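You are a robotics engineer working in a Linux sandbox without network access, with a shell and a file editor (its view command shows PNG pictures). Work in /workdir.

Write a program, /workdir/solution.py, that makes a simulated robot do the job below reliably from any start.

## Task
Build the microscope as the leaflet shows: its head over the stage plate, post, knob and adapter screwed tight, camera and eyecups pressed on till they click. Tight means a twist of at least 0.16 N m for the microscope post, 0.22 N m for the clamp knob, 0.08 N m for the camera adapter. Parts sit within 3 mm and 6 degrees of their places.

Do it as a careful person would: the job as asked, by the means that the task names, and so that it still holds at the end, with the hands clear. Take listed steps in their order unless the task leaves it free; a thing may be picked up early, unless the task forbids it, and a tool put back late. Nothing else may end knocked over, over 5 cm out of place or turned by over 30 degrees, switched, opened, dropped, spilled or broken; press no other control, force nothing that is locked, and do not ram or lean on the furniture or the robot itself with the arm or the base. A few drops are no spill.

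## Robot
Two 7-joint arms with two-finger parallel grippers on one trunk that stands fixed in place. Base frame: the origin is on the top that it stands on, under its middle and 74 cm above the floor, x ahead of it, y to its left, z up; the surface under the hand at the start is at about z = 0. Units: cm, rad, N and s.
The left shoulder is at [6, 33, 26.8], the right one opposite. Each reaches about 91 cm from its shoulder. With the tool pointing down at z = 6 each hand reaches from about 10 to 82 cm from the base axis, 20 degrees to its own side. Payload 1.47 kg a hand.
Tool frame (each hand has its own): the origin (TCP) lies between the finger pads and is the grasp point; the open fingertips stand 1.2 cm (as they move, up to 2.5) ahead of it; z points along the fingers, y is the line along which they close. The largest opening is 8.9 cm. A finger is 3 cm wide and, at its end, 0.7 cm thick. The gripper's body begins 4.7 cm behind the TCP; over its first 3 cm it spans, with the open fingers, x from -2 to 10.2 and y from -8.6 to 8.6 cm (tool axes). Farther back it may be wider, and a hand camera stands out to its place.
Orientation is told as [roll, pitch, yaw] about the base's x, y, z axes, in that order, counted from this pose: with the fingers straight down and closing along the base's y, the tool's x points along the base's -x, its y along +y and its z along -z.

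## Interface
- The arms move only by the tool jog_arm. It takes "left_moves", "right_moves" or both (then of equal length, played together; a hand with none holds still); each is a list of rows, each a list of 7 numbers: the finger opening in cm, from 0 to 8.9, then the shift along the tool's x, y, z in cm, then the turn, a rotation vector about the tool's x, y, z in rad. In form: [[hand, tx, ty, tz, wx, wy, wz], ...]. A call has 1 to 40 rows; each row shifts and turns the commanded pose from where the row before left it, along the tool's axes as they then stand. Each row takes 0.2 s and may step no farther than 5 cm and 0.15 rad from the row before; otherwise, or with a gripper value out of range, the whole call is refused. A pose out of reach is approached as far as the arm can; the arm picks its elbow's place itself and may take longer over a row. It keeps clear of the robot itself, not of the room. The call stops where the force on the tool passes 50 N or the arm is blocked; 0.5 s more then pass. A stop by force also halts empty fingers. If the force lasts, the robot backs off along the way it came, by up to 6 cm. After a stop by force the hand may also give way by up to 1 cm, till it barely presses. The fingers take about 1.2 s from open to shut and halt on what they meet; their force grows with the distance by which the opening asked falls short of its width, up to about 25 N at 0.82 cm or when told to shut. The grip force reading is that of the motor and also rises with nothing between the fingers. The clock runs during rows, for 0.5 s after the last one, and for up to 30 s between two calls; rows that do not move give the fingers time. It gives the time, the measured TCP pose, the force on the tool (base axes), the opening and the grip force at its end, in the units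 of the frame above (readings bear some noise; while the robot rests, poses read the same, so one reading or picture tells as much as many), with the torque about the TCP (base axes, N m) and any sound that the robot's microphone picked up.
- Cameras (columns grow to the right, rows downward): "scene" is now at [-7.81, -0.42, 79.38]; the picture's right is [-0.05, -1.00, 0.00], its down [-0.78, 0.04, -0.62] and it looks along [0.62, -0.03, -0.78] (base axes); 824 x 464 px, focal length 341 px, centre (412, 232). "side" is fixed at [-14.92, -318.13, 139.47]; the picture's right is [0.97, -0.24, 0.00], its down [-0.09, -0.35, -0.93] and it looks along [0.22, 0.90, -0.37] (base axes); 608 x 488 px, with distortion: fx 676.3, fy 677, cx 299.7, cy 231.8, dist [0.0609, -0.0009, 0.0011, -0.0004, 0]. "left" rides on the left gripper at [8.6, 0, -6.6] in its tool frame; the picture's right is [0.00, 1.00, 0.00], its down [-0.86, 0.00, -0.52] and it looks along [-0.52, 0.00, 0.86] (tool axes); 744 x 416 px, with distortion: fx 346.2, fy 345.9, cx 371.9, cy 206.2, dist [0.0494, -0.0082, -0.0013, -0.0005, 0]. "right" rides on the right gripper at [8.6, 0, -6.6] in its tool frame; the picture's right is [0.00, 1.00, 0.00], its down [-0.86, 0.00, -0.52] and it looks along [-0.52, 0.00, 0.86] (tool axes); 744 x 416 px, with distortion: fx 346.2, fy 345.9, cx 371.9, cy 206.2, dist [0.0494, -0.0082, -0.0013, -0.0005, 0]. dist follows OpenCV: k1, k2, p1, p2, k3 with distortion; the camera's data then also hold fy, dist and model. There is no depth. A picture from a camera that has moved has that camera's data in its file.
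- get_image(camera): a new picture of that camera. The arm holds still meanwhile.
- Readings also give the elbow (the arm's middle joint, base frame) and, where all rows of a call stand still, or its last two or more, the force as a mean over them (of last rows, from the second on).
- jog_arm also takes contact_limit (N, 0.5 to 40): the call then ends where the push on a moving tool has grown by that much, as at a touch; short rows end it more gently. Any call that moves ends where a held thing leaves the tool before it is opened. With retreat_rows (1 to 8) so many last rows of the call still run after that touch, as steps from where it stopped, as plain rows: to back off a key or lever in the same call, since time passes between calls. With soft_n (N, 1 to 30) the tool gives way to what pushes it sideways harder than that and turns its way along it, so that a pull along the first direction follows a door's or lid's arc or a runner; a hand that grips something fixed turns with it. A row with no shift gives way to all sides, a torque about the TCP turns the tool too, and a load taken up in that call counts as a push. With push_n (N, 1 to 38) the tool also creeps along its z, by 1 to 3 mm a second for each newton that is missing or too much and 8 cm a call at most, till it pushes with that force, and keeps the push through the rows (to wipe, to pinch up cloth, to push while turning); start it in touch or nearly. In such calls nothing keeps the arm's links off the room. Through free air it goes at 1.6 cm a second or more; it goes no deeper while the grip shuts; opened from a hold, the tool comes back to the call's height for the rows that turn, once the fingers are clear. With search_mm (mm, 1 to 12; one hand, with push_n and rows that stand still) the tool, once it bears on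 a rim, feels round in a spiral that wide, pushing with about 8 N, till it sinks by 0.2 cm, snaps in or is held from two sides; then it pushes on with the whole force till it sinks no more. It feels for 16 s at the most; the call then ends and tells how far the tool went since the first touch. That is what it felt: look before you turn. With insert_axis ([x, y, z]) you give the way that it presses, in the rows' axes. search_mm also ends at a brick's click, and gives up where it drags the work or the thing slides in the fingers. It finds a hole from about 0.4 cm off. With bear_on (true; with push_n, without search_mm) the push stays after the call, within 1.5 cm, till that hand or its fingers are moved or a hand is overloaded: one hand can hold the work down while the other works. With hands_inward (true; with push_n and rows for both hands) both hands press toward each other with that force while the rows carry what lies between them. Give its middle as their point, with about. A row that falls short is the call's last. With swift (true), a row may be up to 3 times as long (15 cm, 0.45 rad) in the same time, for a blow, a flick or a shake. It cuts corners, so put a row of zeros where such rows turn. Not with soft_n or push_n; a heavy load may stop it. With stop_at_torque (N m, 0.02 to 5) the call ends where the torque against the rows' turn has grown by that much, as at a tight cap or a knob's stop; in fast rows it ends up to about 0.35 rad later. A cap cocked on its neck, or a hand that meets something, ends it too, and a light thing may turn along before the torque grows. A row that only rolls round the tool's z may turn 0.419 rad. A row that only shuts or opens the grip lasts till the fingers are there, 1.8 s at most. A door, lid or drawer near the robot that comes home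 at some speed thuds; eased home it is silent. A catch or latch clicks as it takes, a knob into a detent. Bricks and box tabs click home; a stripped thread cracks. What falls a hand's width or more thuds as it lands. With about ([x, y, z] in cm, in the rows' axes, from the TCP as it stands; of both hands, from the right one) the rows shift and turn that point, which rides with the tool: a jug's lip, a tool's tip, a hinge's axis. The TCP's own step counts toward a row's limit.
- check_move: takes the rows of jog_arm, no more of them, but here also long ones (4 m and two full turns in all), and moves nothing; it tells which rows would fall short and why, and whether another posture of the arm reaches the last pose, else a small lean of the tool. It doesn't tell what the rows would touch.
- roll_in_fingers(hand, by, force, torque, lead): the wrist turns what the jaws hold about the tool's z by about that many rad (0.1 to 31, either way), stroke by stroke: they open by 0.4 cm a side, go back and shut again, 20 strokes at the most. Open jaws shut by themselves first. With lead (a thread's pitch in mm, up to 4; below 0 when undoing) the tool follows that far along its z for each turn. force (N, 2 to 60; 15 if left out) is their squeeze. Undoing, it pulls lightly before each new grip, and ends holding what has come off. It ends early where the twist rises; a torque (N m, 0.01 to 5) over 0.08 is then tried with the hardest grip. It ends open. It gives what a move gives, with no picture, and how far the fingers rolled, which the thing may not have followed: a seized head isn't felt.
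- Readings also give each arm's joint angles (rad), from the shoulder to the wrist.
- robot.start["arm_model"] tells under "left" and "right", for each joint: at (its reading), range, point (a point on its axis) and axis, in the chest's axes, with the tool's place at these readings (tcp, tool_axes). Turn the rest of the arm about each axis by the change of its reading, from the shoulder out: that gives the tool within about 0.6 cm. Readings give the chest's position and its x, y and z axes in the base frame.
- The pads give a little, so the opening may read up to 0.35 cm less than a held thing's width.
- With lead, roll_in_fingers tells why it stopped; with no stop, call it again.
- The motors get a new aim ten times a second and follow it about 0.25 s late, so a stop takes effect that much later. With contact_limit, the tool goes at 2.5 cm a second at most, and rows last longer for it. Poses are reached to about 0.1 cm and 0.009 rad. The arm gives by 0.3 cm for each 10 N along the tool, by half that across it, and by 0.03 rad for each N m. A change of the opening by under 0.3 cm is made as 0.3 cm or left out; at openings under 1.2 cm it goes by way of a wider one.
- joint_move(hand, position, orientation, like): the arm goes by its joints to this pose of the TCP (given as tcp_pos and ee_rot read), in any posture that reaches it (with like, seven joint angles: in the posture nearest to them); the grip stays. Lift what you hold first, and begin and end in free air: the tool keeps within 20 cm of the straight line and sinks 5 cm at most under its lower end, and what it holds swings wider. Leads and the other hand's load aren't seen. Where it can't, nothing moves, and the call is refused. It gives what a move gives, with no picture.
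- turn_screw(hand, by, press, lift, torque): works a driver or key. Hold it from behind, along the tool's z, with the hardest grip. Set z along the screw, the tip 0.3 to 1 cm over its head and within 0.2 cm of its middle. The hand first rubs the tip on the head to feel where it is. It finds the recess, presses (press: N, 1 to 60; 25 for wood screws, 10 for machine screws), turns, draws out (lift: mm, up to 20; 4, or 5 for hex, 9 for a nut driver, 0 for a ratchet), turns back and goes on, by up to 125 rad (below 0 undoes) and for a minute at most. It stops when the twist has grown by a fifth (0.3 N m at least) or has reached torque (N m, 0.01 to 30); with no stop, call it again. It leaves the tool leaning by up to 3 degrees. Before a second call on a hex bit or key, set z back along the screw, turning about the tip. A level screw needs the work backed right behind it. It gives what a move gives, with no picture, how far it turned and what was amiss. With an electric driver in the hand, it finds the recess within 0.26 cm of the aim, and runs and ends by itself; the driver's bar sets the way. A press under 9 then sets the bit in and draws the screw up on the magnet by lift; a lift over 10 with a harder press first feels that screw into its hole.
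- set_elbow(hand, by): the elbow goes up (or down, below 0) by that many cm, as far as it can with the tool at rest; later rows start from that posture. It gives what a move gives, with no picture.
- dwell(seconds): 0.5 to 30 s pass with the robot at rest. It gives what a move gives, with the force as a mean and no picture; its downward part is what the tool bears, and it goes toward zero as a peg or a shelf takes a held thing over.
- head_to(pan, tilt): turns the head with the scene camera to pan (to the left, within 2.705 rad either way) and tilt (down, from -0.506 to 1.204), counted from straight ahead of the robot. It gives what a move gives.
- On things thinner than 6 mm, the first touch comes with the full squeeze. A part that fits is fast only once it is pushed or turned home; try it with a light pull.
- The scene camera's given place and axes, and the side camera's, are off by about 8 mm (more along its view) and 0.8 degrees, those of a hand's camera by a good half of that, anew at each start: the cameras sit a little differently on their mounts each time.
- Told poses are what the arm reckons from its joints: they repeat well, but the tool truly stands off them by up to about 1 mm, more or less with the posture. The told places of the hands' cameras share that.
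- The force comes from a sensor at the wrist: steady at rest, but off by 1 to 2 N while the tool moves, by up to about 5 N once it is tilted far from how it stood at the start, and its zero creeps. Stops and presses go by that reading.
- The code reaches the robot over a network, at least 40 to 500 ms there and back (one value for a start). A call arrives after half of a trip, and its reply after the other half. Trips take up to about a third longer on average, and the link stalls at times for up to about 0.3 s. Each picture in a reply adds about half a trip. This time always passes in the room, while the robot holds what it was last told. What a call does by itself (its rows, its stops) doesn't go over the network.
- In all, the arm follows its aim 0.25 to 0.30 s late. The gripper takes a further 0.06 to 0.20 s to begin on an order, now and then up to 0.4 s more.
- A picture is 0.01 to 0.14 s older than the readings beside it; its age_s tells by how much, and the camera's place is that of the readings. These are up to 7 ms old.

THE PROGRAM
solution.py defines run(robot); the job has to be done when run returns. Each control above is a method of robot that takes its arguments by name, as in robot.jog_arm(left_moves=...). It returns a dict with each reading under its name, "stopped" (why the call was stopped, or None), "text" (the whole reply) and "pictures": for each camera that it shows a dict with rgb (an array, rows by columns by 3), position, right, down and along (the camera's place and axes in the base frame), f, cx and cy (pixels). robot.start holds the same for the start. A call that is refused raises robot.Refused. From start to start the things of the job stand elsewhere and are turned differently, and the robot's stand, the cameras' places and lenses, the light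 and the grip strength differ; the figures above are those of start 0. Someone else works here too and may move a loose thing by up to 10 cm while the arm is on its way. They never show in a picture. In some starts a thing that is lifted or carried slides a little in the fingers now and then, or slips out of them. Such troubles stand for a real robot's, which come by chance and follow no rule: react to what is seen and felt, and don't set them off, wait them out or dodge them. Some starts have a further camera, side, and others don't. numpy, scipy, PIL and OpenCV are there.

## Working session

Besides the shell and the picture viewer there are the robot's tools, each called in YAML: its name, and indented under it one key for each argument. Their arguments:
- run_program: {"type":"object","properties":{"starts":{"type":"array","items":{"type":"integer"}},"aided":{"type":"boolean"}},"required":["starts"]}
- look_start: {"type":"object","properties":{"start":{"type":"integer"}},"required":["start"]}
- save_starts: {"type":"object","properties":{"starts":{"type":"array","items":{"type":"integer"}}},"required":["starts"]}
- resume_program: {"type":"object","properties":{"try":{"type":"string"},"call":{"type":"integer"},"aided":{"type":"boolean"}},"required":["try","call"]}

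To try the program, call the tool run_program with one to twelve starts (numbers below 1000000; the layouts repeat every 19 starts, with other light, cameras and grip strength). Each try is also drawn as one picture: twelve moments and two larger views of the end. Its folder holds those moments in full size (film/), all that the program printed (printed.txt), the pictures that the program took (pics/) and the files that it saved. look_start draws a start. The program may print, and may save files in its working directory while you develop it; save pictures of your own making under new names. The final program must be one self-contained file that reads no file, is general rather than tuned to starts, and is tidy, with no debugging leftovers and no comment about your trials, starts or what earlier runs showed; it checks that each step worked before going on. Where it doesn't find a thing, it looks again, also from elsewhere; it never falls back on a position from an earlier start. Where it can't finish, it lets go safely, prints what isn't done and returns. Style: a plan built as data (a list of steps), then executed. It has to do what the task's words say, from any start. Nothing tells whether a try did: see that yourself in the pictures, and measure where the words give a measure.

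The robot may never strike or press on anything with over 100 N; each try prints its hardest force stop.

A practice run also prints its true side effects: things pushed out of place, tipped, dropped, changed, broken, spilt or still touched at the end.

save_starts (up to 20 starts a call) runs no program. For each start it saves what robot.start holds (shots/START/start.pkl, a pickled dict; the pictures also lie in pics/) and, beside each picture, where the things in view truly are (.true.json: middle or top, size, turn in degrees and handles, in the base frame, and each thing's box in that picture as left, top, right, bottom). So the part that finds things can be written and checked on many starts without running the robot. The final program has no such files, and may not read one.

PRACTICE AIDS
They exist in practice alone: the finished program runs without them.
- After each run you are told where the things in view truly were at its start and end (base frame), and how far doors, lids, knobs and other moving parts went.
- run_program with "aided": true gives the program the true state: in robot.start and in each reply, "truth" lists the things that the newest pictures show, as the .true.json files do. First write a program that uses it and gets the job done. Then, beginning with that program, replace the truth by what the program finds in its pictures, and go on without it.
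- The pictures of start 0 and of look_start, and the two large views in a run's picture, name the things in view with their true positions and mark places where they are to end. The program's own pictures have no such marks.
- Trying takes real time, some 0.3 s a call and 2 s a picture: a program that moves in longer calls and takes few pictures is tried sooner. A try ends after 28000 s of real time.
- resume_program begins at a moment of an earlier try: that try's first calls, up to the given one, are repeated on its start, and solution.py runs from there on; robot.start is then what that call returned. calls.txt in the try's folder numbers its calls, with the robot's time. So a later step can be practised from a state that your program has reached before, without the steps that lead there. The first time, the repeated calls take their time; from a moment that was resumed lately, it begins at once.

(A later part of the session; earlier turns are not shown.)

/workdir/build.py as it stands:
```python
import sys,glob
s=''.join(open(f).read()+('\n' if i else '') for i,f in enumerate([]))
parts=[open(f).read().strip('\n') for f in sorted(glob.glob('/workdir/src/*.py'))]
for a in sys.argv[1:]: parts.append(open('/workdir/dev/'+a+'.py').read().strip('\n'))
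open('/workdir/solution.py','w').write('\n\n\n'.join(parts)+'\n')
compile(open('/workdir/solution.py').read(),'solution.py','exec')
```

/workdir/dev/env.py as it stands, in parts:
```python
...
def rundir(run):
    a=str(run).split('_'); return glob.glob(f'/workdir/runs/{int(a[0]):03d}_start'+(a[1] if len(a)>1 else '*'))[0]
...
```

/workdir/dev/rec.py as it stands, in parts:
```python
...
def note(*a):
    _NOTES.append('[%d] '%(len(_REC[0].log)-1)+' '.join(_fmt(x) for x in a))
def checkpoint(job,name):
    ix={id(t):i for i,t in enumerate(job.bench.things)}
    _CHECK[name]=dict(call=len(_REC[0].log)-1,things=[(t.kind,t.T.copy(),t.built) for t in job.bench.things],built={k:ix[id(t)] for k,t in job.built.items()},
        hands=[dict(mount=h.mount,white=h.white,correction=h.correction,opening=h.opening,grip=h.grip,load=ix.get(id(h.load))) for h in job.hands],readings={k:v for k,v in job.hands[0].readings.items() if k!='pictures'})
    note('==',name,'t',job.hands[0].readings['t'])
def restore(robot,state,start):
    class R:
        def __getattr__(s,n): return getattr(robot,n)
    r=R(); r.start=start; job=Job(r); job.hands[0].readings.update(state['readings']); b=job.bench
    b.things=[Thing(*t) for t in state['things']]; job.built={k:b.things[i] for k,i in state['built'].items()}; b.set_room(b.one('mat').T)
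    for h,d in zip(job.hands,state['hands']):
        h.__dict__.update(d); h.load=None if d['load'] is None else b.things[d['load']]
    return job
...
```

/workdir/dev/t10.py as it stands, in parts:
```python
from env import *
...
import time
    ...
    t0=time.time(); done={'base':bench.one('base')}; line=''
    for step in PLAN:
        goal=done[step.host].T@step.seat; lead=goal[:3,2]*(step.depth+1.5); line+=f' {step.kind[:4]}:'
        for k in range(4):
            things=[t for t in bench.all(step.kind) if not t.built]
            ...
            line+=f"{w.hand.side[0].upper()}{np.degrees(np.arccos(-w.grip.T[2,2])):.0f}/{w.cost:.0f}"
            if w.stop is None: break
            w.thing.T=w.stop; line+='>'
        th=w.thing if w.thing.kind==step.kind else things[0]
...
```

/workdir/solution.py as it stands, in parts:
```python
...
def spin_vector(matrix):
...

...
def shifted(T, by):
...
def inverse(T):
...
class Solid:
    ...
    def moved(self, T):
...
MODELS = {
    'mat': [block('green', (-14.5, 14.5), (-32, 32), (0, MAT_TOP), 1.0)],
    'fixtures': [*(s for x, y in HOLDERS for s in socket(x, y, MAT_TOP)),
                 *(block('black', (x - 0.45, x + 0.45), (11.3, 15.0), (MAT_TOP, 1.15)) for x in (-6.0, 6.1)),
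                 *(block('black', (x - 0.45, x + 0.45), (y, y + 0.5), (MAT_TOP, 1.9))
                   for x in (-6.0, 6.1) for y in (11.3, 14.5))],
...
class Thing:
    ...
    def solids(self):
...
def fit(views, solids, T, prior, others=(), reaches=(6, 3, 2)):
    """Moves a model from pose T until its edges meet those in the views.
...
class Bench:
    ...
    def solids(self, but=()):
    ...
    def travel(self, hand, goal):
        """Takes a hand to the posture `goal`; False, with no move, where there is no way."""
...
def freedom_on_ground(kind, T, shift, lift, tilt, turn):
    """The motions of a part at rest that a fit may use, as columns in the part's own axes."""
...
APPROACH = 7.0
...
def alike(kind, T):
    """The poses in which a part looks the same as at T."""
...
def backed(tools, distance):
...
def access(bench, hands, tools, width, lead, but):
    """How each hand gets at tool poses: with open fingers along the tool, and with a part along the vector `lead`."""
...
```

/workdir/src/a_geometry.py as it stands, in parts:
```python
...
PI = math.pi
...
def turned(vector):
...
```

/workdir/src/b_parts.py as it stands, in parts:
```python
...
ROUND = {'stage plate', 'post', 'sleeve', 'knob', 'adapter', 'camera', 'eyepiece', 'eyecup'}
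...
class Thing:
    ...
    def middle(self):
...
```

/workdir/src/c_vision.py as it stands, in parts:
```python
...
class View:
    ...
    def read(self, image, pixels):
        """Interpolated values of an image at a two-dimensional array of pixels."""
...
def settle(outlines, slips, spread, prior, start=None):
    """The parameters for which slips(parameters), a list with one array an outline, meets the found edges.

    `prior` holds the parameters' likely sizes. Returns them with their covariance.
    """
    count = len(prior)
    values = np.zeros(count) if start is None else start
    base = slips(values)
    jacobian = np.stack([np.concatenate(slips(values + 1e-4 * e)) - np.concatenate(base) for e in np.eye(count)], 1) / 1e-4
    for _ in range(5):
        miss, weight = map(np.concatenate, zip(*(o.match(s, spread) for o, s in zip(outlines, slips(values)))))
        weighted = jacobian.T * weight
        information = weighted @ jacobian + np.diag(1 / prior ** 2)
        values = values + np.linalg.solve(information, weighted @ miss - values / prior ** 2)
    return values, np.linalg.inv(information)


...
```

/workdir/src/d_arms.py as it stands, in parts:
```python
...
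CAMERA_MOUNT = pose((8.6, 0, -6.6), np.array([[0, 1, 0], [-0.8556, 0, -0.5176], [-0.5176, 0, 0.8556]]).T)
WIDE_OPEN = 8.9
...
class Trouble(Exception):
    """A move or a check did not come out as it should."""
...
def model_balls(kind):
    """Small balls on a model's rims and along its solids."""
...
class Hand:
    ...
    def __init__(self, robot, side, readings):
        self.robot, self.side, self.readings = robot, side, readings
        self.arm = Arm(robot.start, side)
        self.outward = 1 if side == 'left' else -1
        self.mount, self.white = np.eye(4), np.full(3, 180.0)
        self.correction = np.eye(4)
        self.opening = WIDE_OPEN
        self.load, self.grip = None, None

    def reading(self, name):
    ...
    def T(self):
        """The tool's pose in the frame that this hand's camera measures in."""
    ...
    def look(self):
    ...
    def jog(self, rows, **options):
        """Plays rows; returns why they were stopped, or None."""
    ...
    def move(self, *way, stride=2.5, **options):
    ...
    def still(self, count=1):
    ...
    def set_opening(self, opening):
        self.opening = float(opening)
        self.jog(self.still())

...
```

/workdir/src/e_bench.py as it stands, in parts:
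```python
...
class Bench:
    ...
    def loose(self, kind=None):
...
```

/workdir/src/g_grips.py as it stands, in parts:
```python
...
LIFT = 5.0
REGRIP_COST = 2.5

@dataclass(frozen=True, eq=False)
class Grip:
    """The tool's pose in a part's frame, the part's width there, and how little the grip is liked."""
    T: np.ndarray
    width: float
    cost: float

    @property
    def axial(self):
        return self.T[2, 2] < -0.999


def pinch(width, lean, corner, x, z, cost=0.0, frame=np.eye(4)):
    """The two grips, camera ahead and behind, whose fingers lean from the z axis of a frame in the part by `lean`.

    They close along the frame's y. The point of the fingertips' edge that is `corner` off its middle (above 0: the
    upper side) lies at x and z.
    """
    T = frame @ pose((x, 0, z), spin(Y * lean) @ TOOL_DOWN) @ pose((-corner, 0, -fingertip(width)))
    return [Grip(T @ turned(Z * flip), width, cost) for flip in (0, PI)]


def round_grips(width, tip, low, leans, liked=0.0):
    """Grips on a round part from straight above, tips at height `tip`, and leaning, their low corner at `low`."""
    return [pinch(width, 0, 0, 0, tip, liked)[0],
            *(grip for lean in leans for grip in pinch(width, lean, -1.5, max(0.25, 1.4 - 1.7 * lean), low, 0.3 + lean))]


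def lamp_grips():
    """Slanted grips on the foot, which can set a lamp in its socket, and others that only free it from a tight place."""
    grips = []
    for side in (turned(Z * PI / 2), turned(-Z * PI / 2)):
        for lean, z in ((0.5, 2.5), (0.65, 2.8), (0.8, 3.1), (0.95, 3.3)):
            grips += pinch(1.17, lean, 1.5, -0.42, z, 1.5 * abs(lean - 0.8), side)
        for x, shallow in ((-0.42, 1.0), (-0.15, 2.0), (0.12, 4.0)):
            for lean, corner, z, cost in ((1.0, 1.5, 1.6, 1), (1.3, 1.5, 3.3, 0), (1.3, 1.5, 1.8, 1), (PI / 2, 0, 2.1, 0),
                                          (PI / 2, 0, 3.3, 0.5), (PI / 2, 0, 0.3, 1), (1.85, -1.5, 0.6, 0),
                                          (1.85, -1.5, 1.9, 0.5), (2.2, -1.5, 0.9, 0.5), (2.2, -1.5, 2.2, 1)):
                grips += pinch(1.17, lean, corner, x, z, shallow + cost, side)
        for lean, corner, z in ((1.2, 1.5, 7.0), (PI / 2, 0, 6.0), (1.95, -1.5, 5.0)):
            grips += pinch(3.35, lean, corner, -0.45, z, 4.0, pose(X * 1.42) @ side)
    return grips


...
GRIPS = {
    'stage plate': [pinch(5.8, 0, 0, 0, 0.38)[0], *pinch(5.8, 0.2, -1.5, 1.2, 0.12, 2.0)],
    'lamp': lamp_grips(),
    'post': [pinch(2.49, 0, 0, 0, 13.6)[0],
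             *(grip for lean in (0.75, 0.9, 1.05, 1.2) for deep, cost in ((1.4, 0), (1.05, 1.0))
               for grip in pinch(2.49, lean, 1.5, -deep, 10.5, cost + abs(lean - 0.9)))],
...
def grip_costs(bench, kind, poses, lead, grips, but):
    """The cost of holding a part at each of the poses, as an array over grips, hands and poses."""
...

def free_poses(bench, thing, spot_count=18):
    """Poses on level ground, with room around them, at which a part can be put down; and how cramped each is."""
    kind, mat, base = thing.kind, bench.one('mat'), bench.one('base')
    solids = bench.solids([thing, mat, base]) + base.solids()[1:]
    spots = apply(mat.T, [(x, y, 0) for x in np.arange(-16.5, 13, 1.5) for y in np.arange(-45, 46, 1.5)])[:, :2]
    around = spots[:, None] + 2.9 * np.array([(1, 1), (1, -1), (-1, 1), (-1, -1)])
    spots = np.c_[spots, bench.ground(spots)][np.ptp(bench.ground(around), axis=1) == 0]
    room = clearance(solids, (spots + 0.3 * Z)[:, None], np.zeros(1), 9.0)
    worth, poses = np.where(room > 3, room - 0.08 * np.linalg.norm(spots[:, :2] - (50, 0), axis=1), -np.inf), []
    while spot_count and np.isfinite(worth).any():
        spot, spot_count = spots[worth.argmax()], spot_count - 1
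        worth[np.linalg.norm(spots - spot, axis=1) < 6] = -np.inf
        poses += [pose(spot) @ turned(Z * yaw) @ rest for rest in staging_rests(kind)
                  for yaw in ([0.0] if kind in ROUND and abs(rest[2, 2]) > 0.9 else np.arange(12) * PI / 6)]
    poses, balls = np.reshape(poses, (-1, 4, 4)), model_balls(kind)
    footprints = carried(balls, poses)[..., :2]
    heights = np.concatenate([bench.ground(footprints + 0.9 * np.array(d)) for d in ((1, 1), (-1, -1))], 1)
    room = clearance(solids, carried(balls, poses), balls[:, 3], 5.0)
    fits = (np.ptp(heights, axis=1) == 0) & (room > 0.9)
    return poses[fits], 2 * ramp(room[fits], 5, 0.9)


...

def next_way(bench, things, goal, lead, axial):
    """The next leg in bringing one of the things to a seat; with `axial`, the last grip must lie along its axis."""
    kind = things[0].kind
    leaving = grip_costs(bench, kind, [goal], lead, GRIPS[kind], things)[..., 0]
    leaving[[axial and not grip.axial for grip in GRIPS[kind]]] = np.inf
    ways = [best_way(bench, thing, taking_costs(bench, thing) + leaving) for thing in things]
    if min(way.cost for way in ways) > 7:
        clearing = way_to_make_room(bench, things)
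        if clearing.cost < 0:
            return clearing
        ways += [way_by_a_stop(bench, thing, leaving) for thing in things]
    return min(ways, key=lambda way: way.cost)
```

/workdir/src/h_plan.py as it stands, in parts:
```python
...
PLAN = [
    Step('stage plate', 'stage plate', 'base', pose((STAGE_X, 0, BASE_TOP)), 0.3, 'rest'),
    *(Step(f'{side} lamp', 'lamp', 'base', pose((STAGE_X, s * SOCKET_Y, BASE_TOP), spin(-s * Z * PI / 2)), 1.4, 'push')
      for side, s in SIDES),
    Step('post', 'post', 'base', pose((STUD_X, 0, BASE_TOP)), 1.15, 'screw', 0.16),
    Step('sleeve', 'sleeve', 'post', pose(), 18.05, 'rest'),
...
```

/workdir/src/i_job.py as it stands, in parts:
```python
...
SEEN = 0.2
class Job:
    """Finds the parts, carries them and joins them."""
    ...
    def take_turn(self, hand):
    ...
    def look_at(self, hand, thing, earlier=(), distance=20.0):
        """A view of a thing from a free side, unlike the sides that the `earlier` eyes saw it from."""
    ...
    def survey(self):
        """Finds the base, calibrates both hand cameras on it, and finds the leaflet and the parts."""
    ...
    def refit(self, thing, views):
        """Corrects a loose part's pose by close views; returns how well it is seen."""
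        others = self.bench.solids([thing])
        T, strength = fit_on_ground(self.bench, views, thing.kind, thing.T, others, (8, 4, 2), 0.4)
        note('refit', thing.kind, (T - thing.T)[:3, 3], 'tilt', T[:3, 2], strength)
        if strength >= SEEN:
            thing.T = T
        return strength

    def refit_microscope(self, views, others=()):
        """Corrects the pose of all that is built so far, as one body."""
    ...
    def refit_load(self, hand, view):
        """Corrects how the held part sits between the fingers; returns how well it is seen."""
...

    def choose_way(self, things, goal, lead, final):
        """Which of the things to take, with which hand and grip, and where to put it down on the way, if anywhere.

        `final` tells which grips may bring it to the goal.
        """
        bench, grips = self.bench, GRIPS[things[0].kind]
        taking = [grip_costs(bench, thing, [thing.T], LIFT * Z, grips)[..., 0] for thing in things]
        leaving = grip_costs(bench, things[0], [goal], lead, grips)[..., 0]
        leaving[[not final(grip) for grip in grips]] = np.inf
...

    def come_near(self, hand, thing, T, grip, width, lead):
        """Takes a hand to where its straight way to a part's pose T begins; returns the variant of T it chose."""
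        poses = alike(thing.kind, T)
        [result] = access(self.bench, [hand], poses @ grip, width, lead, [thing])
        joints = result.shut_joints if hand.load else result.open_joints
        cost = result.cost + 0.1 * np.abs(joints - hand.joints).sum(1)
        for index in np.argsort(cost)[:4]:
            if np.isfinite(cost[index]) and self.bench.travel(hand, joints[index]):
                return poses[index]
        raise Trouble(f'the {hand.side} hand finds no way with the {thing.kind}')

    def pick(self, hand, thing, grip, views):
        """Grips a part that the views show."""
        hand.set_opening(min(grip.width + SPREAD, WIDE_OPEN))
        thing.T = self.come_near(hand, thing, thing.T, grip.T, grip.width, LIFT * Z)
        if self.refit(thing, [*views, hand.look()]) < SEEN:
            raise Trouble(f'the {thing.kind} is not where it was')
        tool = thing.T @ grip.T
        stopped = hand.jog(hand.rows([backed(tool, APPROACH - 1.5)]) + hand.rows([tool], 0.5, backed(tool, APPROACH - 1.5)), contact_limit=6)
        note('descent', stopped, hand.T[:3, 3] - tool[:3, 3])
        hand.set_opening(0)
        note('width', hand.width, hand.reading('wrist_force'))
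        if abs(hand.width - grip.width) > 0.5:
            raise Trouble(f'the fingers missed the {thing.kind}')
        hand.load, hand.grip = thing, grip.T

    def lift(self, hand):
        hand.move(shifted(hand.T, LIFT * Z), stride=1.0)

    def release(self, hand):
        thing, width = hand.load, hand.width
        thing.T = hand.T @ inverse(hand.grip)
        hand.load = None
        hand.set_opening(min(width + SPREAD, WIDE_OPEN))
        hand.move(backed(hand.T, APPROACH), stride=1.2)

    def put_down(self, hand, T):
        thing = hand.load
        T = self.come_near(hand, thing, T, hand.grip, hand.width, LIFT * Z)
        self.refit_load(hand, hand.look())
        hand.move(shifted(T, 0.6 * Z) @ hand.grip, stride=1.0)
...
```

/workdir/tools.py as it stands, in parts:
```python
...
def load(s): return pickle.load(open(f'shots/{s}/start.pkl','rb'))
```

View /workdir/pics/m1.png

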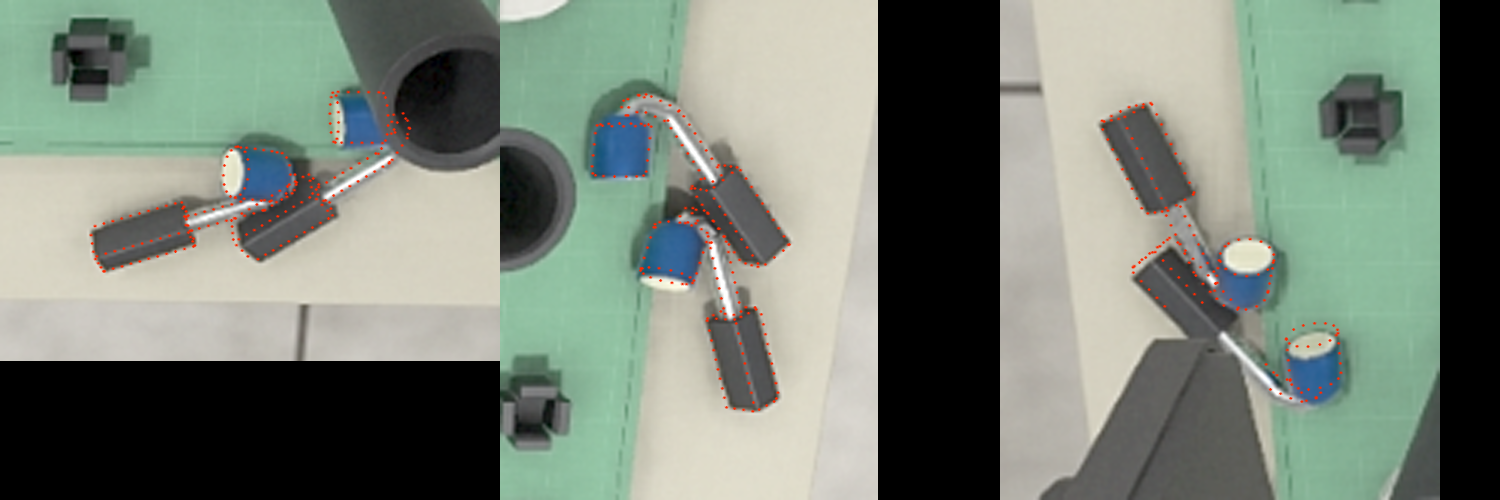

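```bash
cd /workdir && python3 - <<'E'
p='src/g_grips.py'; s=open(p).read()
s=s.replace('''    """The tool's pose in a part's frame, the part's width there, and how little the grip is liked."""
    T: np.ndarray
    width: float
    cost: float
''','''    """The tool's pose in a part's frame, the part's width there, and how little the grip is liked.

    `roll` is the turn about the part's own axis that the closing fingers will take out.
    """
    T: np.ndarray
    width: float
    cost: float
    roll: float = 0.0

    @property
    def held(self):
        return turned(-Z * self.roll) @ self.T
''')
s=s.replace('''    """Slanted grips on the foot, which can set a lamp in its socket, and others that only free it from a tight place."""
    grips = []
''','''    """From above on the head and slanted on the foot, for the socket; the others free a lamp from a tight place."""
    grips = pinch(1.68, 0, 0, 1.9, 5.2, 1.0)
''')
s=s.replace('''        for lean, corner, z in ((1.2, 1.5, 7.0),''','''        for roll in (-0.35, 0.35):
            for lean, corner, z in ((1.3, 1.5, 3.3), (PI / 2, 0, 1.7), (1.85, -1.5, 0.6)):
                grips += [Grip(turned(Z * roll) @ grip.T, 1.5, 4.0, roll) for grip in pinch(1.5, lean, corner, -0.42, z, 0, side)]
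        for lean, corner, z in ((1.2, 1.5, 7.0),''')
s=s.replace('def free_poses(bench, thing, spot_count=18):','def free_poses(bench, thing, spot_count=12):')
s=s.replace('''    poses, balls = np.reshape(poses, (-1, 4, 4)), model_balls(kind)
''','''    poses = np.reshape([T for T in poses if kind in ROUND or T[2, :3] @ thing.T[2, :3] > -0.5], (-1, 4, 4))
    balls = model_balls(kind)
''')
a=s.index('@dataclass\nclass Way:')
s=s[:a]+'''@dataclass
class Leg:
    """A leg of a part's way: the hand and grip that take it, and the pose that it is brought to, in a seat or free."""
    cost: float
    thing: Thing
    hand: Hand = None
    grip: Grip = None
    T: np.ndarray = None
    in_seat: bool = False


def taking_costs(bench, thing, but=()):
    return grip_costs(bench, thing.kind, [thing.T], LIFT * Z, GRIPS[thing.kind], [thing, *but])[..., 0]


def best_leg(bench, thing, costs, poses, seat_count):
    """The leg of least cost, from an array over grips, hands and poses; the first poses are those in the seat."""
    grip, hand, index = np.unravel_index(costs.argmin(), costs.shape)
    return Leg(costs.min(), thing, bench.hands[hand], GRIPS[thing.kind][grip], poses[index], index < seat_count)


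def leg_to_a_stop(bench, thing, leaving=None, seat_stops=()):
    """The first leg of the best way on which a part is put down for new grips.

    `leaving` holds the cost of each grip and hand at the seat; without it, the way ends at the first stop.
    """
    grips, taking = GRIPS[thing.kind], taking_costs(bench, thing)
    poses, cramped = free_poses(bench, thing)
    poses, cramped = [*seat_stops, *poses], np.r_[np.ones(len(seat_stops)), cramped] + REGRIP_COST
    if not np.isfinite(taking).any() or not poses:
        return Leg(np.inf, thing)
    liked = [i for i, grip in enumerate(grips) if leaving is not None and grip.cost <= 1 and grip.T[2, 2] < -0.5]
    used = sorted({*np.argsort(taking.min(1))[:5], *liked})
    there = np.full((*taking.shape, len(poses)), np.inf)
    there[used] = grip_costs(bench, thing.kind, poses, LIFT * Z, [grips[i] for i in used], [thing])
    onward, exits = there + cramped, leaving
    for _ in range(0 if leaving is None else 3):
        onward = there + cramped + (there + exits[..., None]).min((0, 1))
        exits = np.minimum(leaving, onward.min(-1))
    return best_leg(bench, thing, taking[..., None] + onward, poses, len(seat_stops))


def leg_to_make_room(bench, things):
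    """The best leg that moves aside a loose part which hinders the fingers at the things; its cost is net of the gain."""
    hindered = min(20.0, *(taking_costs(bench, thing).min() for thing in things))
    legs = [Leg(np.inf, things[0])]
    for thing in things if hindered > 5 else ():
        for other in bench.loose():
            if other is not thing and np.linalg.norm(other.middle() - thing.middle()) < 17:
                gain = hindered - taking_costs(bench, thing, [other]).min()
                if gain > 3:
                    legs.append(leg_to_a_stop(bench, other))
                    legs[-1].cost -= gain + REGRIP_COST
    return min(legs, key=lambda leg: leg.cost)


def next_leg(bench, things, goal, lead, axial):
    """The next leg in bringing one of the things to a seat; with `axial`, the last grip must lie along its axis."""
    kind = things[0].kind
    leaving = grip_costs(bench, kind, [goal], lead, GRIPS[kind], things)[..., 0]
    leaving[[axial and not grip.axial for grip in GRIPS[kind]]] = np.inf
    legs = [best_leg(bench, thing, (taking_costs(bench, thing) + leaving)[..., None], [goal], 1) for thing in things]
    if min(leg.cost for leg in legs) > 7:
        clearing = leg_to_make_room(bench, things)
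        if clearing.cost < 0:
            return clearing
        seat_stops = [goal @ turned(Z * k * PI / 2) for k in (1, 2, 3) if kind == 'lamp']
        legs += [leg_to_a_stop(bench, thing, leaving, seat_stops) for thing in things]
    return min(legs, key=lambda leg: leg.cost)
'''
open(p,'w').write(s)
p='dev/t10.py'; s=open(p).read()
s=s.replace("next_way","next_leg").replace("if w.stop is None: break","if w.T is goal: break").replace("w.thing.T=w.stop; line+='>'","w.thing.T=w.T; line+='^' if w.in_seat else '>'").replace("range(4)","range(5)").replace("for step in PLAN:","for step in PLAN[:int(os.environ.get('N',14))]:")
open(p,'w').write(s)
E
export OMP_NUM_THREADS=1 N=4; (timeout 560 python3 dev/t10.py 0 1 2 3 4 5 6 7 8 > /tmp/a.txt 2>&1 &) ; timeout 560 python3 dev/t10.py 9 10 11 13 14 15 16 17 18 ; sleep 20; cat /tmp/a.txt
```

```text
9  stag:L11/9>L0/3 lamp:L90/13>L37/4 lamp:R57/14>R46/3 post:R69/6>R0/1 17s
10  stag:L11/8>L0/2 lamp:R46/8^L0/1 lamp:R90/12>R46/4 post:R69/5>R0/1 21s
11  stag:R0/2 lamp:FAIL lamp:R54/5 post:R69/5>R0/1 10s
13  stag:L0/3 lamp:R90/13>L46/7^L0/1 lamp:R90/9>L46/2 post:R43/5>R0/0 23s
14  stag:L0/3 lamp:R106/10>L29/4 lamp:L74/9>L46/2 post:R69/4>R0/0 18s
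15  stag:R11/9>R0/2 lamp:L29/4 lamp:L90/10>R46/3 post:R52/4>R0/0 13s
16  stag:R0/2 lamp:L126/12>L29/4 lamp:R106/8>L46/2 post:R69/4>R0/0 20s
17  stag:R0/2 lamp:R90/12>R46/7^R0/1 lamp:FAIL post:L52/5>L0/0 14s
18  stag:L0/3 lamp:L46/7^L0/1 lamp:R90/11>R46/4 post:L69/5>L0/0 16s
0  stag:L0/3 lamp:R54/8^R0/1 lamp:R126/15>R37/5 post:R69/5>R0/0 16s
1  stag:L0/4 lamp:R74/10>L37/4 lamp:R74/8>R46/2 post:R69/4>R0/0 18s
2  stag:L0/2 lamp:R90/13>R37/7^R0/1 lamp:R126/13>R46/3 post:R69/4>R0/0 21s
3  stag:R11/9>R0/2 lamp:R74/8>R46/2 lamp:R106/11>R46/3 post:R69/4>R0/0 20s
4  stag:L0/3 lamp:L54/9>L29/3 lamp:R90/9>R46/3 post:R69/4>R0/0 18s
5  stag:R0/1 lamp:R69/12^R0/1 lamp:R90/9>L46/3 post:R69/5>R0/0 18s
6  stag:L0/4 lamp:L29/3 lamp:[sleeve]R37/-18>R46/3 post:R69/4>R0/0 11s
7  stag:L0/3 lamp:R46/8^L0/1 lamp:R90/11>R46/3 post:R69/4>R0/0 16s
8  stag:L0/2 lamp:R46/8^R0/1 lamp:R74/9>L46/2 post:L52/5>L0/0 17s
```

```bash
cd /workdir && python3 - <<'E'
p='src/i_job.py'; s=open(p).read()
a=s.index('    def choose_way('); b=s.index('    def come_near(')
s=s[:a]+s[b:]
a=s.index('    def come_near(')
s=s[:a]+'''    def come_near(self, hand, thing, T, grip, width, lead):
        """Takes a hand to where its straight way to a part's pose T begins.

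        Returns the variant of T that it chose, and the opening that there is room for.
        """
        poses = alike(thing.kind, T)
        [result] = access(self.bench, [hand], poses @ grip, width, lead, [thing])
        joints = result.shut_joints if hand.load else result.open_joints
        cost = result.cost + 0.1 * np.abs(joints - hand.joints).sum(1)
        for index in np.argsort(cost)[:4]:
            if np.isfinite(cost[index]):
                if not hand.load:
                    hand.set_opening(result.opening[index])
                if self.bench.travel(hand, joints[index]):
                    hand.spread = result.opening[index] - width
                    return poses[index]
        raise Trouble(f'the {hand.side} hand finds no way with the {thing.kind}')

    def pick(self, hand, thing, grip, views):
        """Grips a part that the views show."""
        thing.T = self.come_near(hand, thing, thing.T, grip.T, grip.width, LIFT * Z)
        if self.refit(thing, [*views, hand.look()]) < SEEN:
            raise Trouble(f'the {thing.kind} is not where it was')
        tool = thing.T @ grip.T
        hand.move(backed(tool, 3.5), stride=1.0, contact_limit=6)
        stopped = hand.move(tool, stride=0.5, contact_limit=6)
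        note('descent', stopped, hand.T[:3, 3] - tool[:3, 3], hand.reading('wrist_force'))
        hand.set_opening(0)
        note('width', hand.width, grip.width, hand.reading('wrist_force'), hand.reading('gripper_force'))
        if abs(hand.width - grip.width) > 0.6:
            raise Trouble(f'the fingers missed the {thing.kind}')
        hand.load, hand.grip = thing, grip.held
        hand.move(shifted(hand.T, LIFT * Z), stride=1.0)
        note('lifted', hand.readings['stopped'], hand.width, hand.reading('wrist_force'))

    def release(self, hand):
        thing, width = hand.load, hand.width
        thing.T = hand.T @ inverse(hand.grip)
        hand.load = None
        hand.set_opening(min(width + hand.spread, WIDE_OPEN))
        hand.move(backed(hand.T, APPROACH), stride=1.2)

    def put_down(self, hand, T):
        thing = hand.load
        T = self.come_near(hand, thing, T, hand.grip, hand.width, LIFT * Z)
        self.refit_load(hand, hand.look())
        hand.move(shifted(T, 0.6 * Z) @ hand.grip, stride=1.0)
        stopped = hand.move(shifted(T, -0.3 * Z) @ hand.grip, stride=0.1, contact_limit=2.5)
        note('put down', stopped, (hand.T @ inverse(hand.grip) - T)[:3, 3], hand.reading('wrist_force'))
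        self.release(hand)
        thing.T = T

    # ---- joining

    def seat_of(self, step):
        return self.built[step.host].T @ step.seat

    def insert(self, hand, step, T):
        thing, lead = hand.load, T[:3, 2] * (step.depth + 1.5)
        variant = inverse(self.seat_of(step)) @ self.come_near(hand, thing, T, hand.grip, hand.width, lead)
        checkpoint(self, step.name + ' hover')
        view = hand.look()
        self.refit_load(hand, view)
        self.refit_microscope([view], [s.moved(view.tool @ inverse(hand.grip)) for s in MODELS[thing.kind]])
        goal = self.seat_of(step) @ variant
        axis = goal[:3, 2]

        def tool(height):
            return shifted(goal, axis * height) @ hand.grip

        def offset():
            return (inverse(goal) @ hand.T @ inverse(hand.grip))[:3, 3]

        hand.move(tool(step.depth + 0.5), stride=0.5)
        note('above', offset(), hand.reading('wrist_force'))
        stopped = hand.move(tool(-0.3), stride=0.2 if step.depth < 5 else 0.4, contact_limit=4)
        note('insert', (stopped or '')[:30], offset(), hand.reading('wrist_force'))
        along = (hand.T[:3, :3].T @ -axis).tolist()
        checkpoint(self, step.name + ' touch')
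        if offset()[2] > 0.25 and step.join != 'screw' or step.join in ('click', 'push'):
            hand.jog(hand.still(3), push_n=25 if step.join == 'click' else 10, search_mm=4, insert_axis=along)
            note('search', hand.readings['stopped'], [k for k in hand.readings if 'left' not in k and 'right' not in k], hand.readings['text'][-300:], offset(), hand.reading('wrist_force'))
        if step.join == 'screw':
            for _ in range(3):
                hand.call('roll_in_fingers', hand=hand.side, by=31, force=25, torque=1.4 * step.torque, lead=1.5)
                note('roll', hand.readings['stopped'], hand.readings['text'][-400:], offset())
                if hand.readings['stopped']:
                    break
        self.release(hand)
        thing.T = goal

    def install(self, step):
        things = self.bench.loose(step.kind)
        for _ in range(7):
            goal = self.seat_of(step)
            leg = next_leg(self.bench, things, goal, goal[:3, 2] * (step.depth + 1.5), step.join == 'screw')
            if not leg.cost < np.inf:
                raise Trouble(f'there is no way to carry the {step.kind}')
            hand, thing = leg.hand, leg.thing
            note('leg', thing.kind, hand.side, GRIPS[thing.kind].index(leg.grip), leg.cost, leg.T[:3, 3], leg.in_seat)
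            self.take_turn(hand)
            view = self.look_at(hand, thing, [(backed(thing.T @ leg.grip.T, APPROACH) @ CAMERA_MOUNT)[:3, 3]], 17)
            self.refit(thing, [view])
            self.pick(hand, thing, leg.grip, [view])
            if leg.in_seat:
                self.insert(hand, step, leg.T)
            else:
                self.put_down(hand, leg.T)
            if leg.T is goal:
                break
            things = [thing] if thing in things and leg.cost > 0 else things
        thing.T, thing.built = self.seat_of(step), True
        self.built[step.name] = thing
        views = [self.look_at(hand, thing)]
        views.append(self.look_at(hand, thing, [views[0].eye]))
        self.refit_microscope(views)
        T, strength = fit(views, MODELS[thing.kind], thing.T, freedom_on_ground(thing.kind, thing.T, 0.3, 0.3, 0.05, 0.1),
                          self.bench.solids([thing]))
        change = inverse(thing.T) @ T
        note('seated', step.name, change[:3, 3], spin_vector(change[:3, :3]), strength)
        thing.T = T


def run(robot):
    job = Job(robot)
    job.survey()
    for step in PLAN:
        checkpoint(job, step.name)
        job.install(step)
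'''
s=s.replace("others = self.bench.solids([thing])\n        T, strength = fit_on_ground","others = self.bench.solids([thing])\n        T, strength = fit_on_ground")
open(p,'w').write(s)
p='src/d_arms.py'; s=open(p).read()
s=s.replace("self.opening = WIDE_OPEN\n","self.opening, self.spread = WIDE_OPEN, 0.0\n")
s=s.replace("""        self.opening = float(opening)
        self.jog(self.still())""","""        if abs(opening - self.opening) > 0.05:
            self.opening = float(opening)
            self.jog(self.still())""")
open(p,'w').write(s)
p='dev/rec.py'; s=open(p).read()
s=s.replace("opening=h.opening,","opening=h.opening,spread=h.spread,")
open(p,'w').write(s)
E
cat > dev/resume.py <<'E'
# usage: python3 dev/resume.py RUN CHECKPOINT [main file]; builds a solution.py that goes on from that checkpoint
from env import *
import base64,subprocess,zlib
run,name=sys.argv[1:3]; d=rundir(run)
state=pickle.load(open(d+'/check.pkl','rb'))[name]
start=pickle.load(open(d+'/log.pkl','rb'))[0][2]
if os.path.exists(d+'/origin.pkl'): start,offset=pickle.load(open(d+'/origin.pkl','rb'))
else: offset=0
log=pickle.load(open(d+'/log.pkl','rb'))
refused=sum(isinstance(r,str) for n,a,r in log[:state['call']+1])
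call=state['call']+offset
blob=base64.b64encode(zlib.compress(pickle.dumps((state,{k:v for k,v in start.items() if k!='pictures'},call)))).decode()
body=open('dev/'+sys.argv[3]+'.py').read() if len(sys.argv)>3 else '''def go(job,name):
    for step in PLAN:
        if step.name not in job.built:
            checkpoint(job,step.name); job.install(step)
'''
open('dev/main_resume.py','w').write(f'''import base64,zlib,pickle
{body}
def run(robot):
    state,start,call=pickle.loads(zlib.decompress(base64.b64decode({blob!r})))
    pickle.dump((start,call),open('origin.pkl','wb'))
    go(restore(robot,state,start),{name!r})
''')
subprocess.run(['python3','build.py','main_resume','rec'])
print(os.path.basename(d),'call',call,'refused before',refused,'t',state['readings']['t'])
E
python3 build.py rec; head -12 runs/009_start23/calls.txt; grep -n "^ *5[0-4]" runs/009_start23/calls.txt
```

```text
1 1.5 s joint_move
2 2.9 s joint_move
3 6.5 s joint_move
4 10.0 s joint_move
5 10.1 s get_image
6 12.7 s joint_move
7 12.8 s get_image
8 15.9 s joint_move
9 16.0 s get_image
10 17.6 s joint_move
11 17.7 s get_image
12 20.6 s joint_move
50:50 93.6 s joint_move
51:51 93.7 s get_image
52:52 96.7 s joint_move
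53:53 96.8 s get_image
```

run_program:
  starts: [23]

```text
start 23: the program ran to its end; ended at 526 s after 218 calls; force stops 0; side effects: none; picture: runs/010_start23/film.png
truly, at the start (base frame, cm): stage plate middle [45.2, 32.5, 1.1], turned 130.0 degrees; spot lamp middle [56.4, -23.5, 1.5], turned -53.0 degrees; spot lamp middle [65.9, -3.7, 1.5], turned -39.0 degrees; spacer sleeve middle [60.6, -13.8, 6.2], turned 102.0 degrees; focus arm middle [45.9, -13.5, 3.7], turned 90.0 degrees; microscope head middle [45.2, -24.2, 6.6], turned 90.0 degrees; eyepiece middle [41.5, 21.5, 3.2], turned 90.0 degrees; eyepiece middle [48.0, 21.5, 3.2], turned 90.0 degrees; microscope post middle [51.3, 15.2, 2.4], turned 90.0 degrees; clamp knob middle [67.1, 22.1, 1.4], turned 10.0 degrees; eyecup middle [54.7, 21.5, 1.5], turned 90.0 degrees; eyecup middle [61.5, 21.5, 1.5], turned 90.0 degrees; camera adapter middle [68.8, 13.1, 1.9], turned -106.0 degrees; microscope camera middle [53.1, 35.4, 2.3], turned -84.0 degrees; microscope leaflet middle [20.7, 3.4, 13.3], turned 82.0 degrees; microscope base middle [51.5, 2.0, 2.2], turned 90.0 degrees
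truly, at the end (base frame, cm): stage plate middle [51.8, 1.7, 2.7], turned 98.0 degrees; spot lamp middle [51.6, -3.2, 6.1], turned 88.0 degrees; spot lamp middle [52.0, 6.7, 6.1], turned -92.0 degrees; spacer sleeve middle [43.4, 2.0, 7.8], turned 144.0 degrees; focus arm middle [48.3, 2.0, 16.3], turned 91.0 degrees; microscope head middle [45.2, -24.2, 6.6], turned 90.0 degrees; eyepiece middle [41.5, 21.5, 3.2], turned 90.0 degrees; eyepiece middle [48.0, 21.5, 3.2], turned 90.0 degrees; microscope post middle [43.4, 2.0, 11.4], turned 131.0 degrees; clamp knob middle [66.6, 22.1, 1.5], turned 19.0 degrees; eyecup middle [54.7, 21.5, 1.5], turned 90.0 degrees; eyecup middle [61.5, 21.5, 1.5], turned 90.0 degrees; camera adapter middle [68.8, 13.1, 1.9], turned -106.0 degrees; microscope camera middle [53.1, 35.4, 2.3], turned -83.0 degrees; microscope base middle [51.2, 1.8, 2.2], turned 88.0 degrees; work tray middle [51.5, 2.0, 1.1], turned 90.0 degrees
.T, grip.T, grip.width, LIFT * Z)
              ~~~~~~~~~~~~~~^^^^^^^^^^^^^^^^^^^^^^^^^^^^^^^^^^^^^^^^^^^^^^^^^^^^
  File "solution.py", line 1481, in come_near
    raise Trouble(f'the {hand.side} hand finds no way with the {thing.kind}')
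<run_path>.Trouble: the left hand finds no way with the knob

cpu 41
```

```bash
cd /workdir && cut -c1-420 runs/010_start23/notes.txt | sed -n '14,200p' | grep -v Traceback
```

```text
[54] microscope [ 0.02 -0.05 -0.02] 0.00 0.67
[54] seated stage plate [-0.   -0.03 -0.04] [ 0.  0. -0.] 0.67
[54] == left lamp t 96.20
[54] leg lamp left 32 8.84 [62.21 43.29  0.62] False
[56] refit lamp [0.23 0.13 0.12] tilt [-0.64 -0.76  0.03] 0.51
[59] refit lamp [-0.06  0.03 -0.09] tilt [-0.62 -0.78  0.07] 0.51
[61] descent None [-0.01  0.05 -0.05] [ 0.2 -0.1  0.2]
[62] width 1.21 1.17 [ 0.3 -0.3 -0.5] 27.0
[63] lifted None 1.21 [ 0.8  0.2 -1. ]
[66] load lamp [ 0.15  0.02 -0.27] [0.01 0.01 0.01] 0.35
[68] put down stopped in row 4 (left hand): the force on the tool changed by as much as was asked; the commanded pose now lies on the row's line, as far along as the tool got [ 0.03 -0.04  0.35] [ 0.5  0.1 -0.1]
[70] leg lamp left 3 3.18 [52.14  8.4   2.3 ] True
[72] refit lamp [0.02 0.14 0.08] tilt [ 0.01 -1.    0.06] 0.56
[75] refit lamp [-0.    0.   -0.02] tilt [ 0.01 -1.    0.07] 0.54
[77] descent None [ 0.08 -0.03  0.09] [ 0.5 -0.3 -0.5]
[78] width 1.21 1.17 [ 0.5 -0.3  0. ] 27.4
[79] lifted None 1.21 [ 0.7 -0.2 -1. ]
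[82] == left lamp hover t 150.20
[83] load lamp [-0.    0.07  0.04] [ 0.01  0.   -0.01] 0.61
[83] microscope [-0.06  0.01  0.04] -0.00 0.63
[84] above [ 0.01 -0.03  1.99] [ 0.4  0.2 -0.4]
[85] insert stopped in row 7 (left hand):  [-0.01  0.1   1.3 ] [ 2.8 -0.2 -1.6]
[85] == left lamp touch t 153.40
[86] search None ['stopped', 'text', 't', 'chest position', 'chest axes', 'head pan, tilt', 'pictures', 'arm_model'] .14] / right_elbow: [-1.5, -28.3, 55.2] / left joints allow a turn about the tool's z of: [4.014, -2.967] / the left tool went since the first touch: [0.15, 0.1, -0.15] / chest position: [-0.0, -0.0, 26.79] / chest axes: [[1.0, 0.0, 0.0002], [0.0, 1.0, 0.0], [-0.0002, 0.0, 1.0]] / head pan, tilt: [0.05
[92] microscope [ 0.03  0.05 -0.04] 0.00 0.60
[92] seated left lamp [-0.05  0.03  0.09] [-0.    0.03  0.02] 0.47
[92] == right lamp t 180.20
[92] leg lamp right 37 9.26 [ 64.8  -40.71   0.62] False
[97] refit lamp [ 0.07 -0.04  0.12] tilt [-0.82 -0.57  0.03] 0.51
[100] refit lamp [-0.03  0.01 -0.02] tilt [-0.82 -0.57  0.04] 0.44
[102] descent None [-0.02  0.04  0.05] [ 0.5 -0.3  0.1]
[103] width 1.21 1.17 [ 0.2 -0.2  0.8] 26.5
[104] lifted None 1.21 [ 0.3 -0.3 -0.2]
[106] load lamp [ 0. -0. -0.] [-0.    0.    0.02] 0.60
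[108] put down stopped in row 7 (right hand): the force on the tool changed by as much as was asked; the commanded pose now lies on the row's line, as far along as the tool got [0.02 0.02 0.14] [ 0.4 -0.4  0.1]
[110] leg lamp right 7 3.21 [52.12 -4.35  2.32] True
[112] refit lamp [-0.02 -0.02  0.11] tilt [-0.    1.    0.04] 0.62
[114] refit lamp [ 0.03  0.17 -0.18] tilt [-0.    1.    0.05] 0.55
[116] descent None [ 0.09  0.03 -0.05] [ 0.3 -0.4  0.1]
[117] width 1.21 1.17 [ 0.3 -0.5  0.6] 26.7
[118] lifted None 1.21 [ 0.3 -0.3  0.1]
[121] == right lamp hover t 233.40
[122] load lamp [ 0.05  0.1  -0.06] [-0. -0. -0.] 0.30
[122] microscope [-0.17  0.05  0.04] -0.01 0.55
[123] above [ 0.09 -0.03  1.95] [ 0.7 -0.3 -0.1]
[124] insert stopped in row 12 (right hand) [-0.03 -0.02  0.01] [ 0.7 -0.1  0.8]
[124] == right lamp touch t 237.90
[125] search None ['stopped', 'text', 't', 'chest position', 'chest axes', 'head pan, tilt', 'pictures', 'arm_model'] 86] / right_elbow: [17.49, -24.9, 53.1] / right joints allow a turn about the tool's z of: [3.84, -2.443] / the right tool went since the first touch: [0.0, -0.1, -0.1] / chest position: [-0.0, -0.0, 26.79] / chest axes: [[1.0, 0.0, 0.0001], [0.0, 1.0, 0.0], [-0.0001, 0.0, 1.0]] / head pan, tilt: [0.0
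[132] microscope [ 0.03 -0.08 -0.04] -0.00 0.51
[132] seated right lamp [0.03 0.02 0.07] [-0.01  0.02  0.01] 0.50
[132] == post t 265.10
[132] leg post right 14 3.69 [ 35.04 -33.99   0.  ] False
[134] refit post [-0.15 -0.14 -0.2 ] tilt [-1.    0.01  0.01] 0.54
[137] refit post [-0.01  0.04  0.11] tilt [-1.    0.01  0.  ] 0.46
[139] descent None [ 0.01 -0.02 -0.05] [ 0.6 -0.2  0.4]
[140] width 2.48 2.49 [-0.4 -0.7  2. ] 26.4
[141] lifted None 2.48 [ 0.5 -0.3 -1.9]
[145] load post [ 0.01  0.01 -0.02] [-0.    0.    0.01] 0.53
[147] put down stopped in row 9 (right hand): the force on the tool changed by as much as was asked; the commanded pose now lies on the row's line, as far along as the tool got [ 0.01  0.05 -0.07] [ 0.5 -0.4  0.4]
[149] leg post right 0 0.01 [43.57  2.07  2.33] True
[151] refit post [-0.07  0.07 -0.03] tilt [0.   0.01 1.  ] 0.39
[153] refit post [-0.01  0.01 -0.02] tilt [0. 0. 1.] 0.32
[155] descent None [0.04 0.02 0.01] [ 0.7 -0.3  0.1]
[156] width 2.48 2.49 [ 0.5 -0.4  0.3] 26.6
[157] lifted None 2.48 [ 0.6 -0.5 -2.1]
[160] == post hover t 318.90
[161] load post [-0.04  0.03 -0.01] [0.   0.01 0.  ] 0.44
[161] microscope [ 0.01 -0.09  0.01] -0.00 0.45
[162] above [0.04 0.08 1.75] [ 0.6 -0.3 -2. ]
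[163] insert stopped in row 9 (right hand): [ 0.07 -0.1   0.43] [-0.3 -0.6 -0.6]
[163] == post touch t 322.70
[164] roll None 1, -0.2] / right_mean force: [0.37, -0.14, -0.17] / right_wrist_torque: [0.03, 0.04, 0.0] / right_grip_width: 3.81 / right_gripper_force: 0.1 / right_joint angles: [0.688, 0.192, 0.063, 1.934, -0.009, 1.019, 2.78] / right_elbow: [14.1, -25.88, 54.6] / chest position: [-0.0, -0.0, 26.79] / chest axes: [[1.0, 0.0, 0.0], [0.0, 1.0, 0.0], [0.0, 0.0, 1.0]] / head pan, tilt: [0.054, 0.899] / fingers rolled:
[165] roll the twist at the wrist rose to the torque asked for 0.03, -0.01, -0.01] / right_grip_width: 3.81 / right_gripper_force: 0.1 / right_joint angles: [0.442, 0.202, 0.326, 1.929, -0.072, 1.028, -0.162] / right_elbow: [15.01, -26.92, 54.49] / chest position: [-0.0, -0.0, 26.79] / chest axes: [[1.0, 0.0, 0.0], [0.0, 1.0, 0.0], [0.0, 0.0, 1.0]] / head pan, tilt: [0.054, 0.899] / fingers rolled: 0.017 / strokes: 2
[171] microscope [-0.08  0.03 -0.09] 0.00 0.54
[171] seated post [-0.04 -0.05 -0.01] [-0.01  0.    0.  ] 0.53
[171] == sleeve t 419.00
[171] leg sleeve right 2 1.13 [43.46  1.95  2.23] True
[173] refit sleeve [-0.1  -0.02 -0.06] tilt [ 0. -0.  1.] 0.64
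[176] refit sleeve [-0.02 -0.04 -0.  ] tilt [0.01 0.   1.  ] 0.65
[178] descent None [ 0.03  0.05 -0.03] [ 0.3 -0.1  0. ]
[179] width 3.35 3.34 [0.4 0.  0.1] 27.8
[180] lifted None 3.35 [ 0.3 -0.2 -0.8]
[182] == sleeve hover t 434.80
[183] load sleeve [ 0.03  0.03 -0.19] [-0.    0.01  0.  ] 0.81
[183] microscope [ 0.02 -0.17  0.  ] 0.00 0.47
[184] above [-0.04 -0.   18.5 ] [ 0.3 -0.1 -0.6]
[185] insert stopped in row 29 (right hand) [-0.02  0.08  7.86] [ 1.9 -1.9 -1.2]
[185] == sleeve touch t 442.60
[186] search None ['stopped', 'text', 't', 'chest position', 'chest axes', 'head pan, tilt', 'pictures', 'arm_model', 'fingers rolled', 'strokes'] ight_elbow: [21.2, -25.69, 51.32] / right joints allow a turn about the tool's z of: [2.269, -5.061] / the right tool went since the first touch: [0.07, -0.07, -0.03] / chest position: [-0.0, -0.0, 26.79] / chest axes: [[1.0, 0.0, 0.0001], [0.0, 1.0, 0.0], [-0.0001, 0.0, 1
[192] microscope [-0.02  0.16  0.05] -0.00 0.51
[192] seated sleeve [0.05 0.02 0.08] [ 0. -0.  0.] 0.72
[192] == focus arm t 474.60
[192] leg focus arm left 4 1.16 [43.49  2.03 13.29] True
[197] refit focus arm [ 0.13 -0.08  0.1 ] tilt [-0. -0.  1.] 0.66
[200] refit focus arm [0.01 0.02 0.01] tilt [-0. -0.  1.] 0.55
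[202] descent None [-0.06 -0.04  0.02] [ 0.5 -0.4 -0.2]
[203] width 6.79 6.95 [ 0.9 -0.5 -0.7] 26.9
[204] lifted None 6.79 [ 0.4  0.  -5.1]
[206] == focus arm hover t 498.70
[207] load focus arm [-0.12  0.09  0.14] [-0.    0.    0.01] 0.37
[207] microscope [0.2  0.1  0.01] 0.01 0.58
[208] above [-0.09 -0.05  7.49] [ 0.1 -0.5 -4.5]
[209] insert stopped in row 20 (left hand): [-0.1   0.02  0.47] [-0.1 -0.2 -4.5]
[209] == focus arm touch t 504.70
[210] search stopped in row 3 (left hand): it sank and bears again, or is held from two sides; the commanded pose is now the measured one ['stopped', 'text', 't', 'chest position', 'chest axes', 'head pan, tilt', 'pictures', 'arm_model', 'fingers rolled', 'strokes']  since the first touch: [-0.28, 0.04, -0.02] / chest position: [-0.0, -0.0, 26.79] / chest axes: [[1.0, 0.0, 0.0], [0.0, 1.0, 0.0], [0.0, 0.0, 1.0]] / he
[216] microscope [-0.3  -0.29  0.04] -0.03 0.50
[216] seated focus arm [-0.04 -0.    0.07] [0.01 0.01 0.04] 0.48
[216] == clamp knob t 523.10
[216] leg knob left 0 2.19 [43.42  2.05 19.33] True
[218] refit knob [-0.63  0.12  0.41] tilt [ 0.34 -0.11  0.93] 0.56
```

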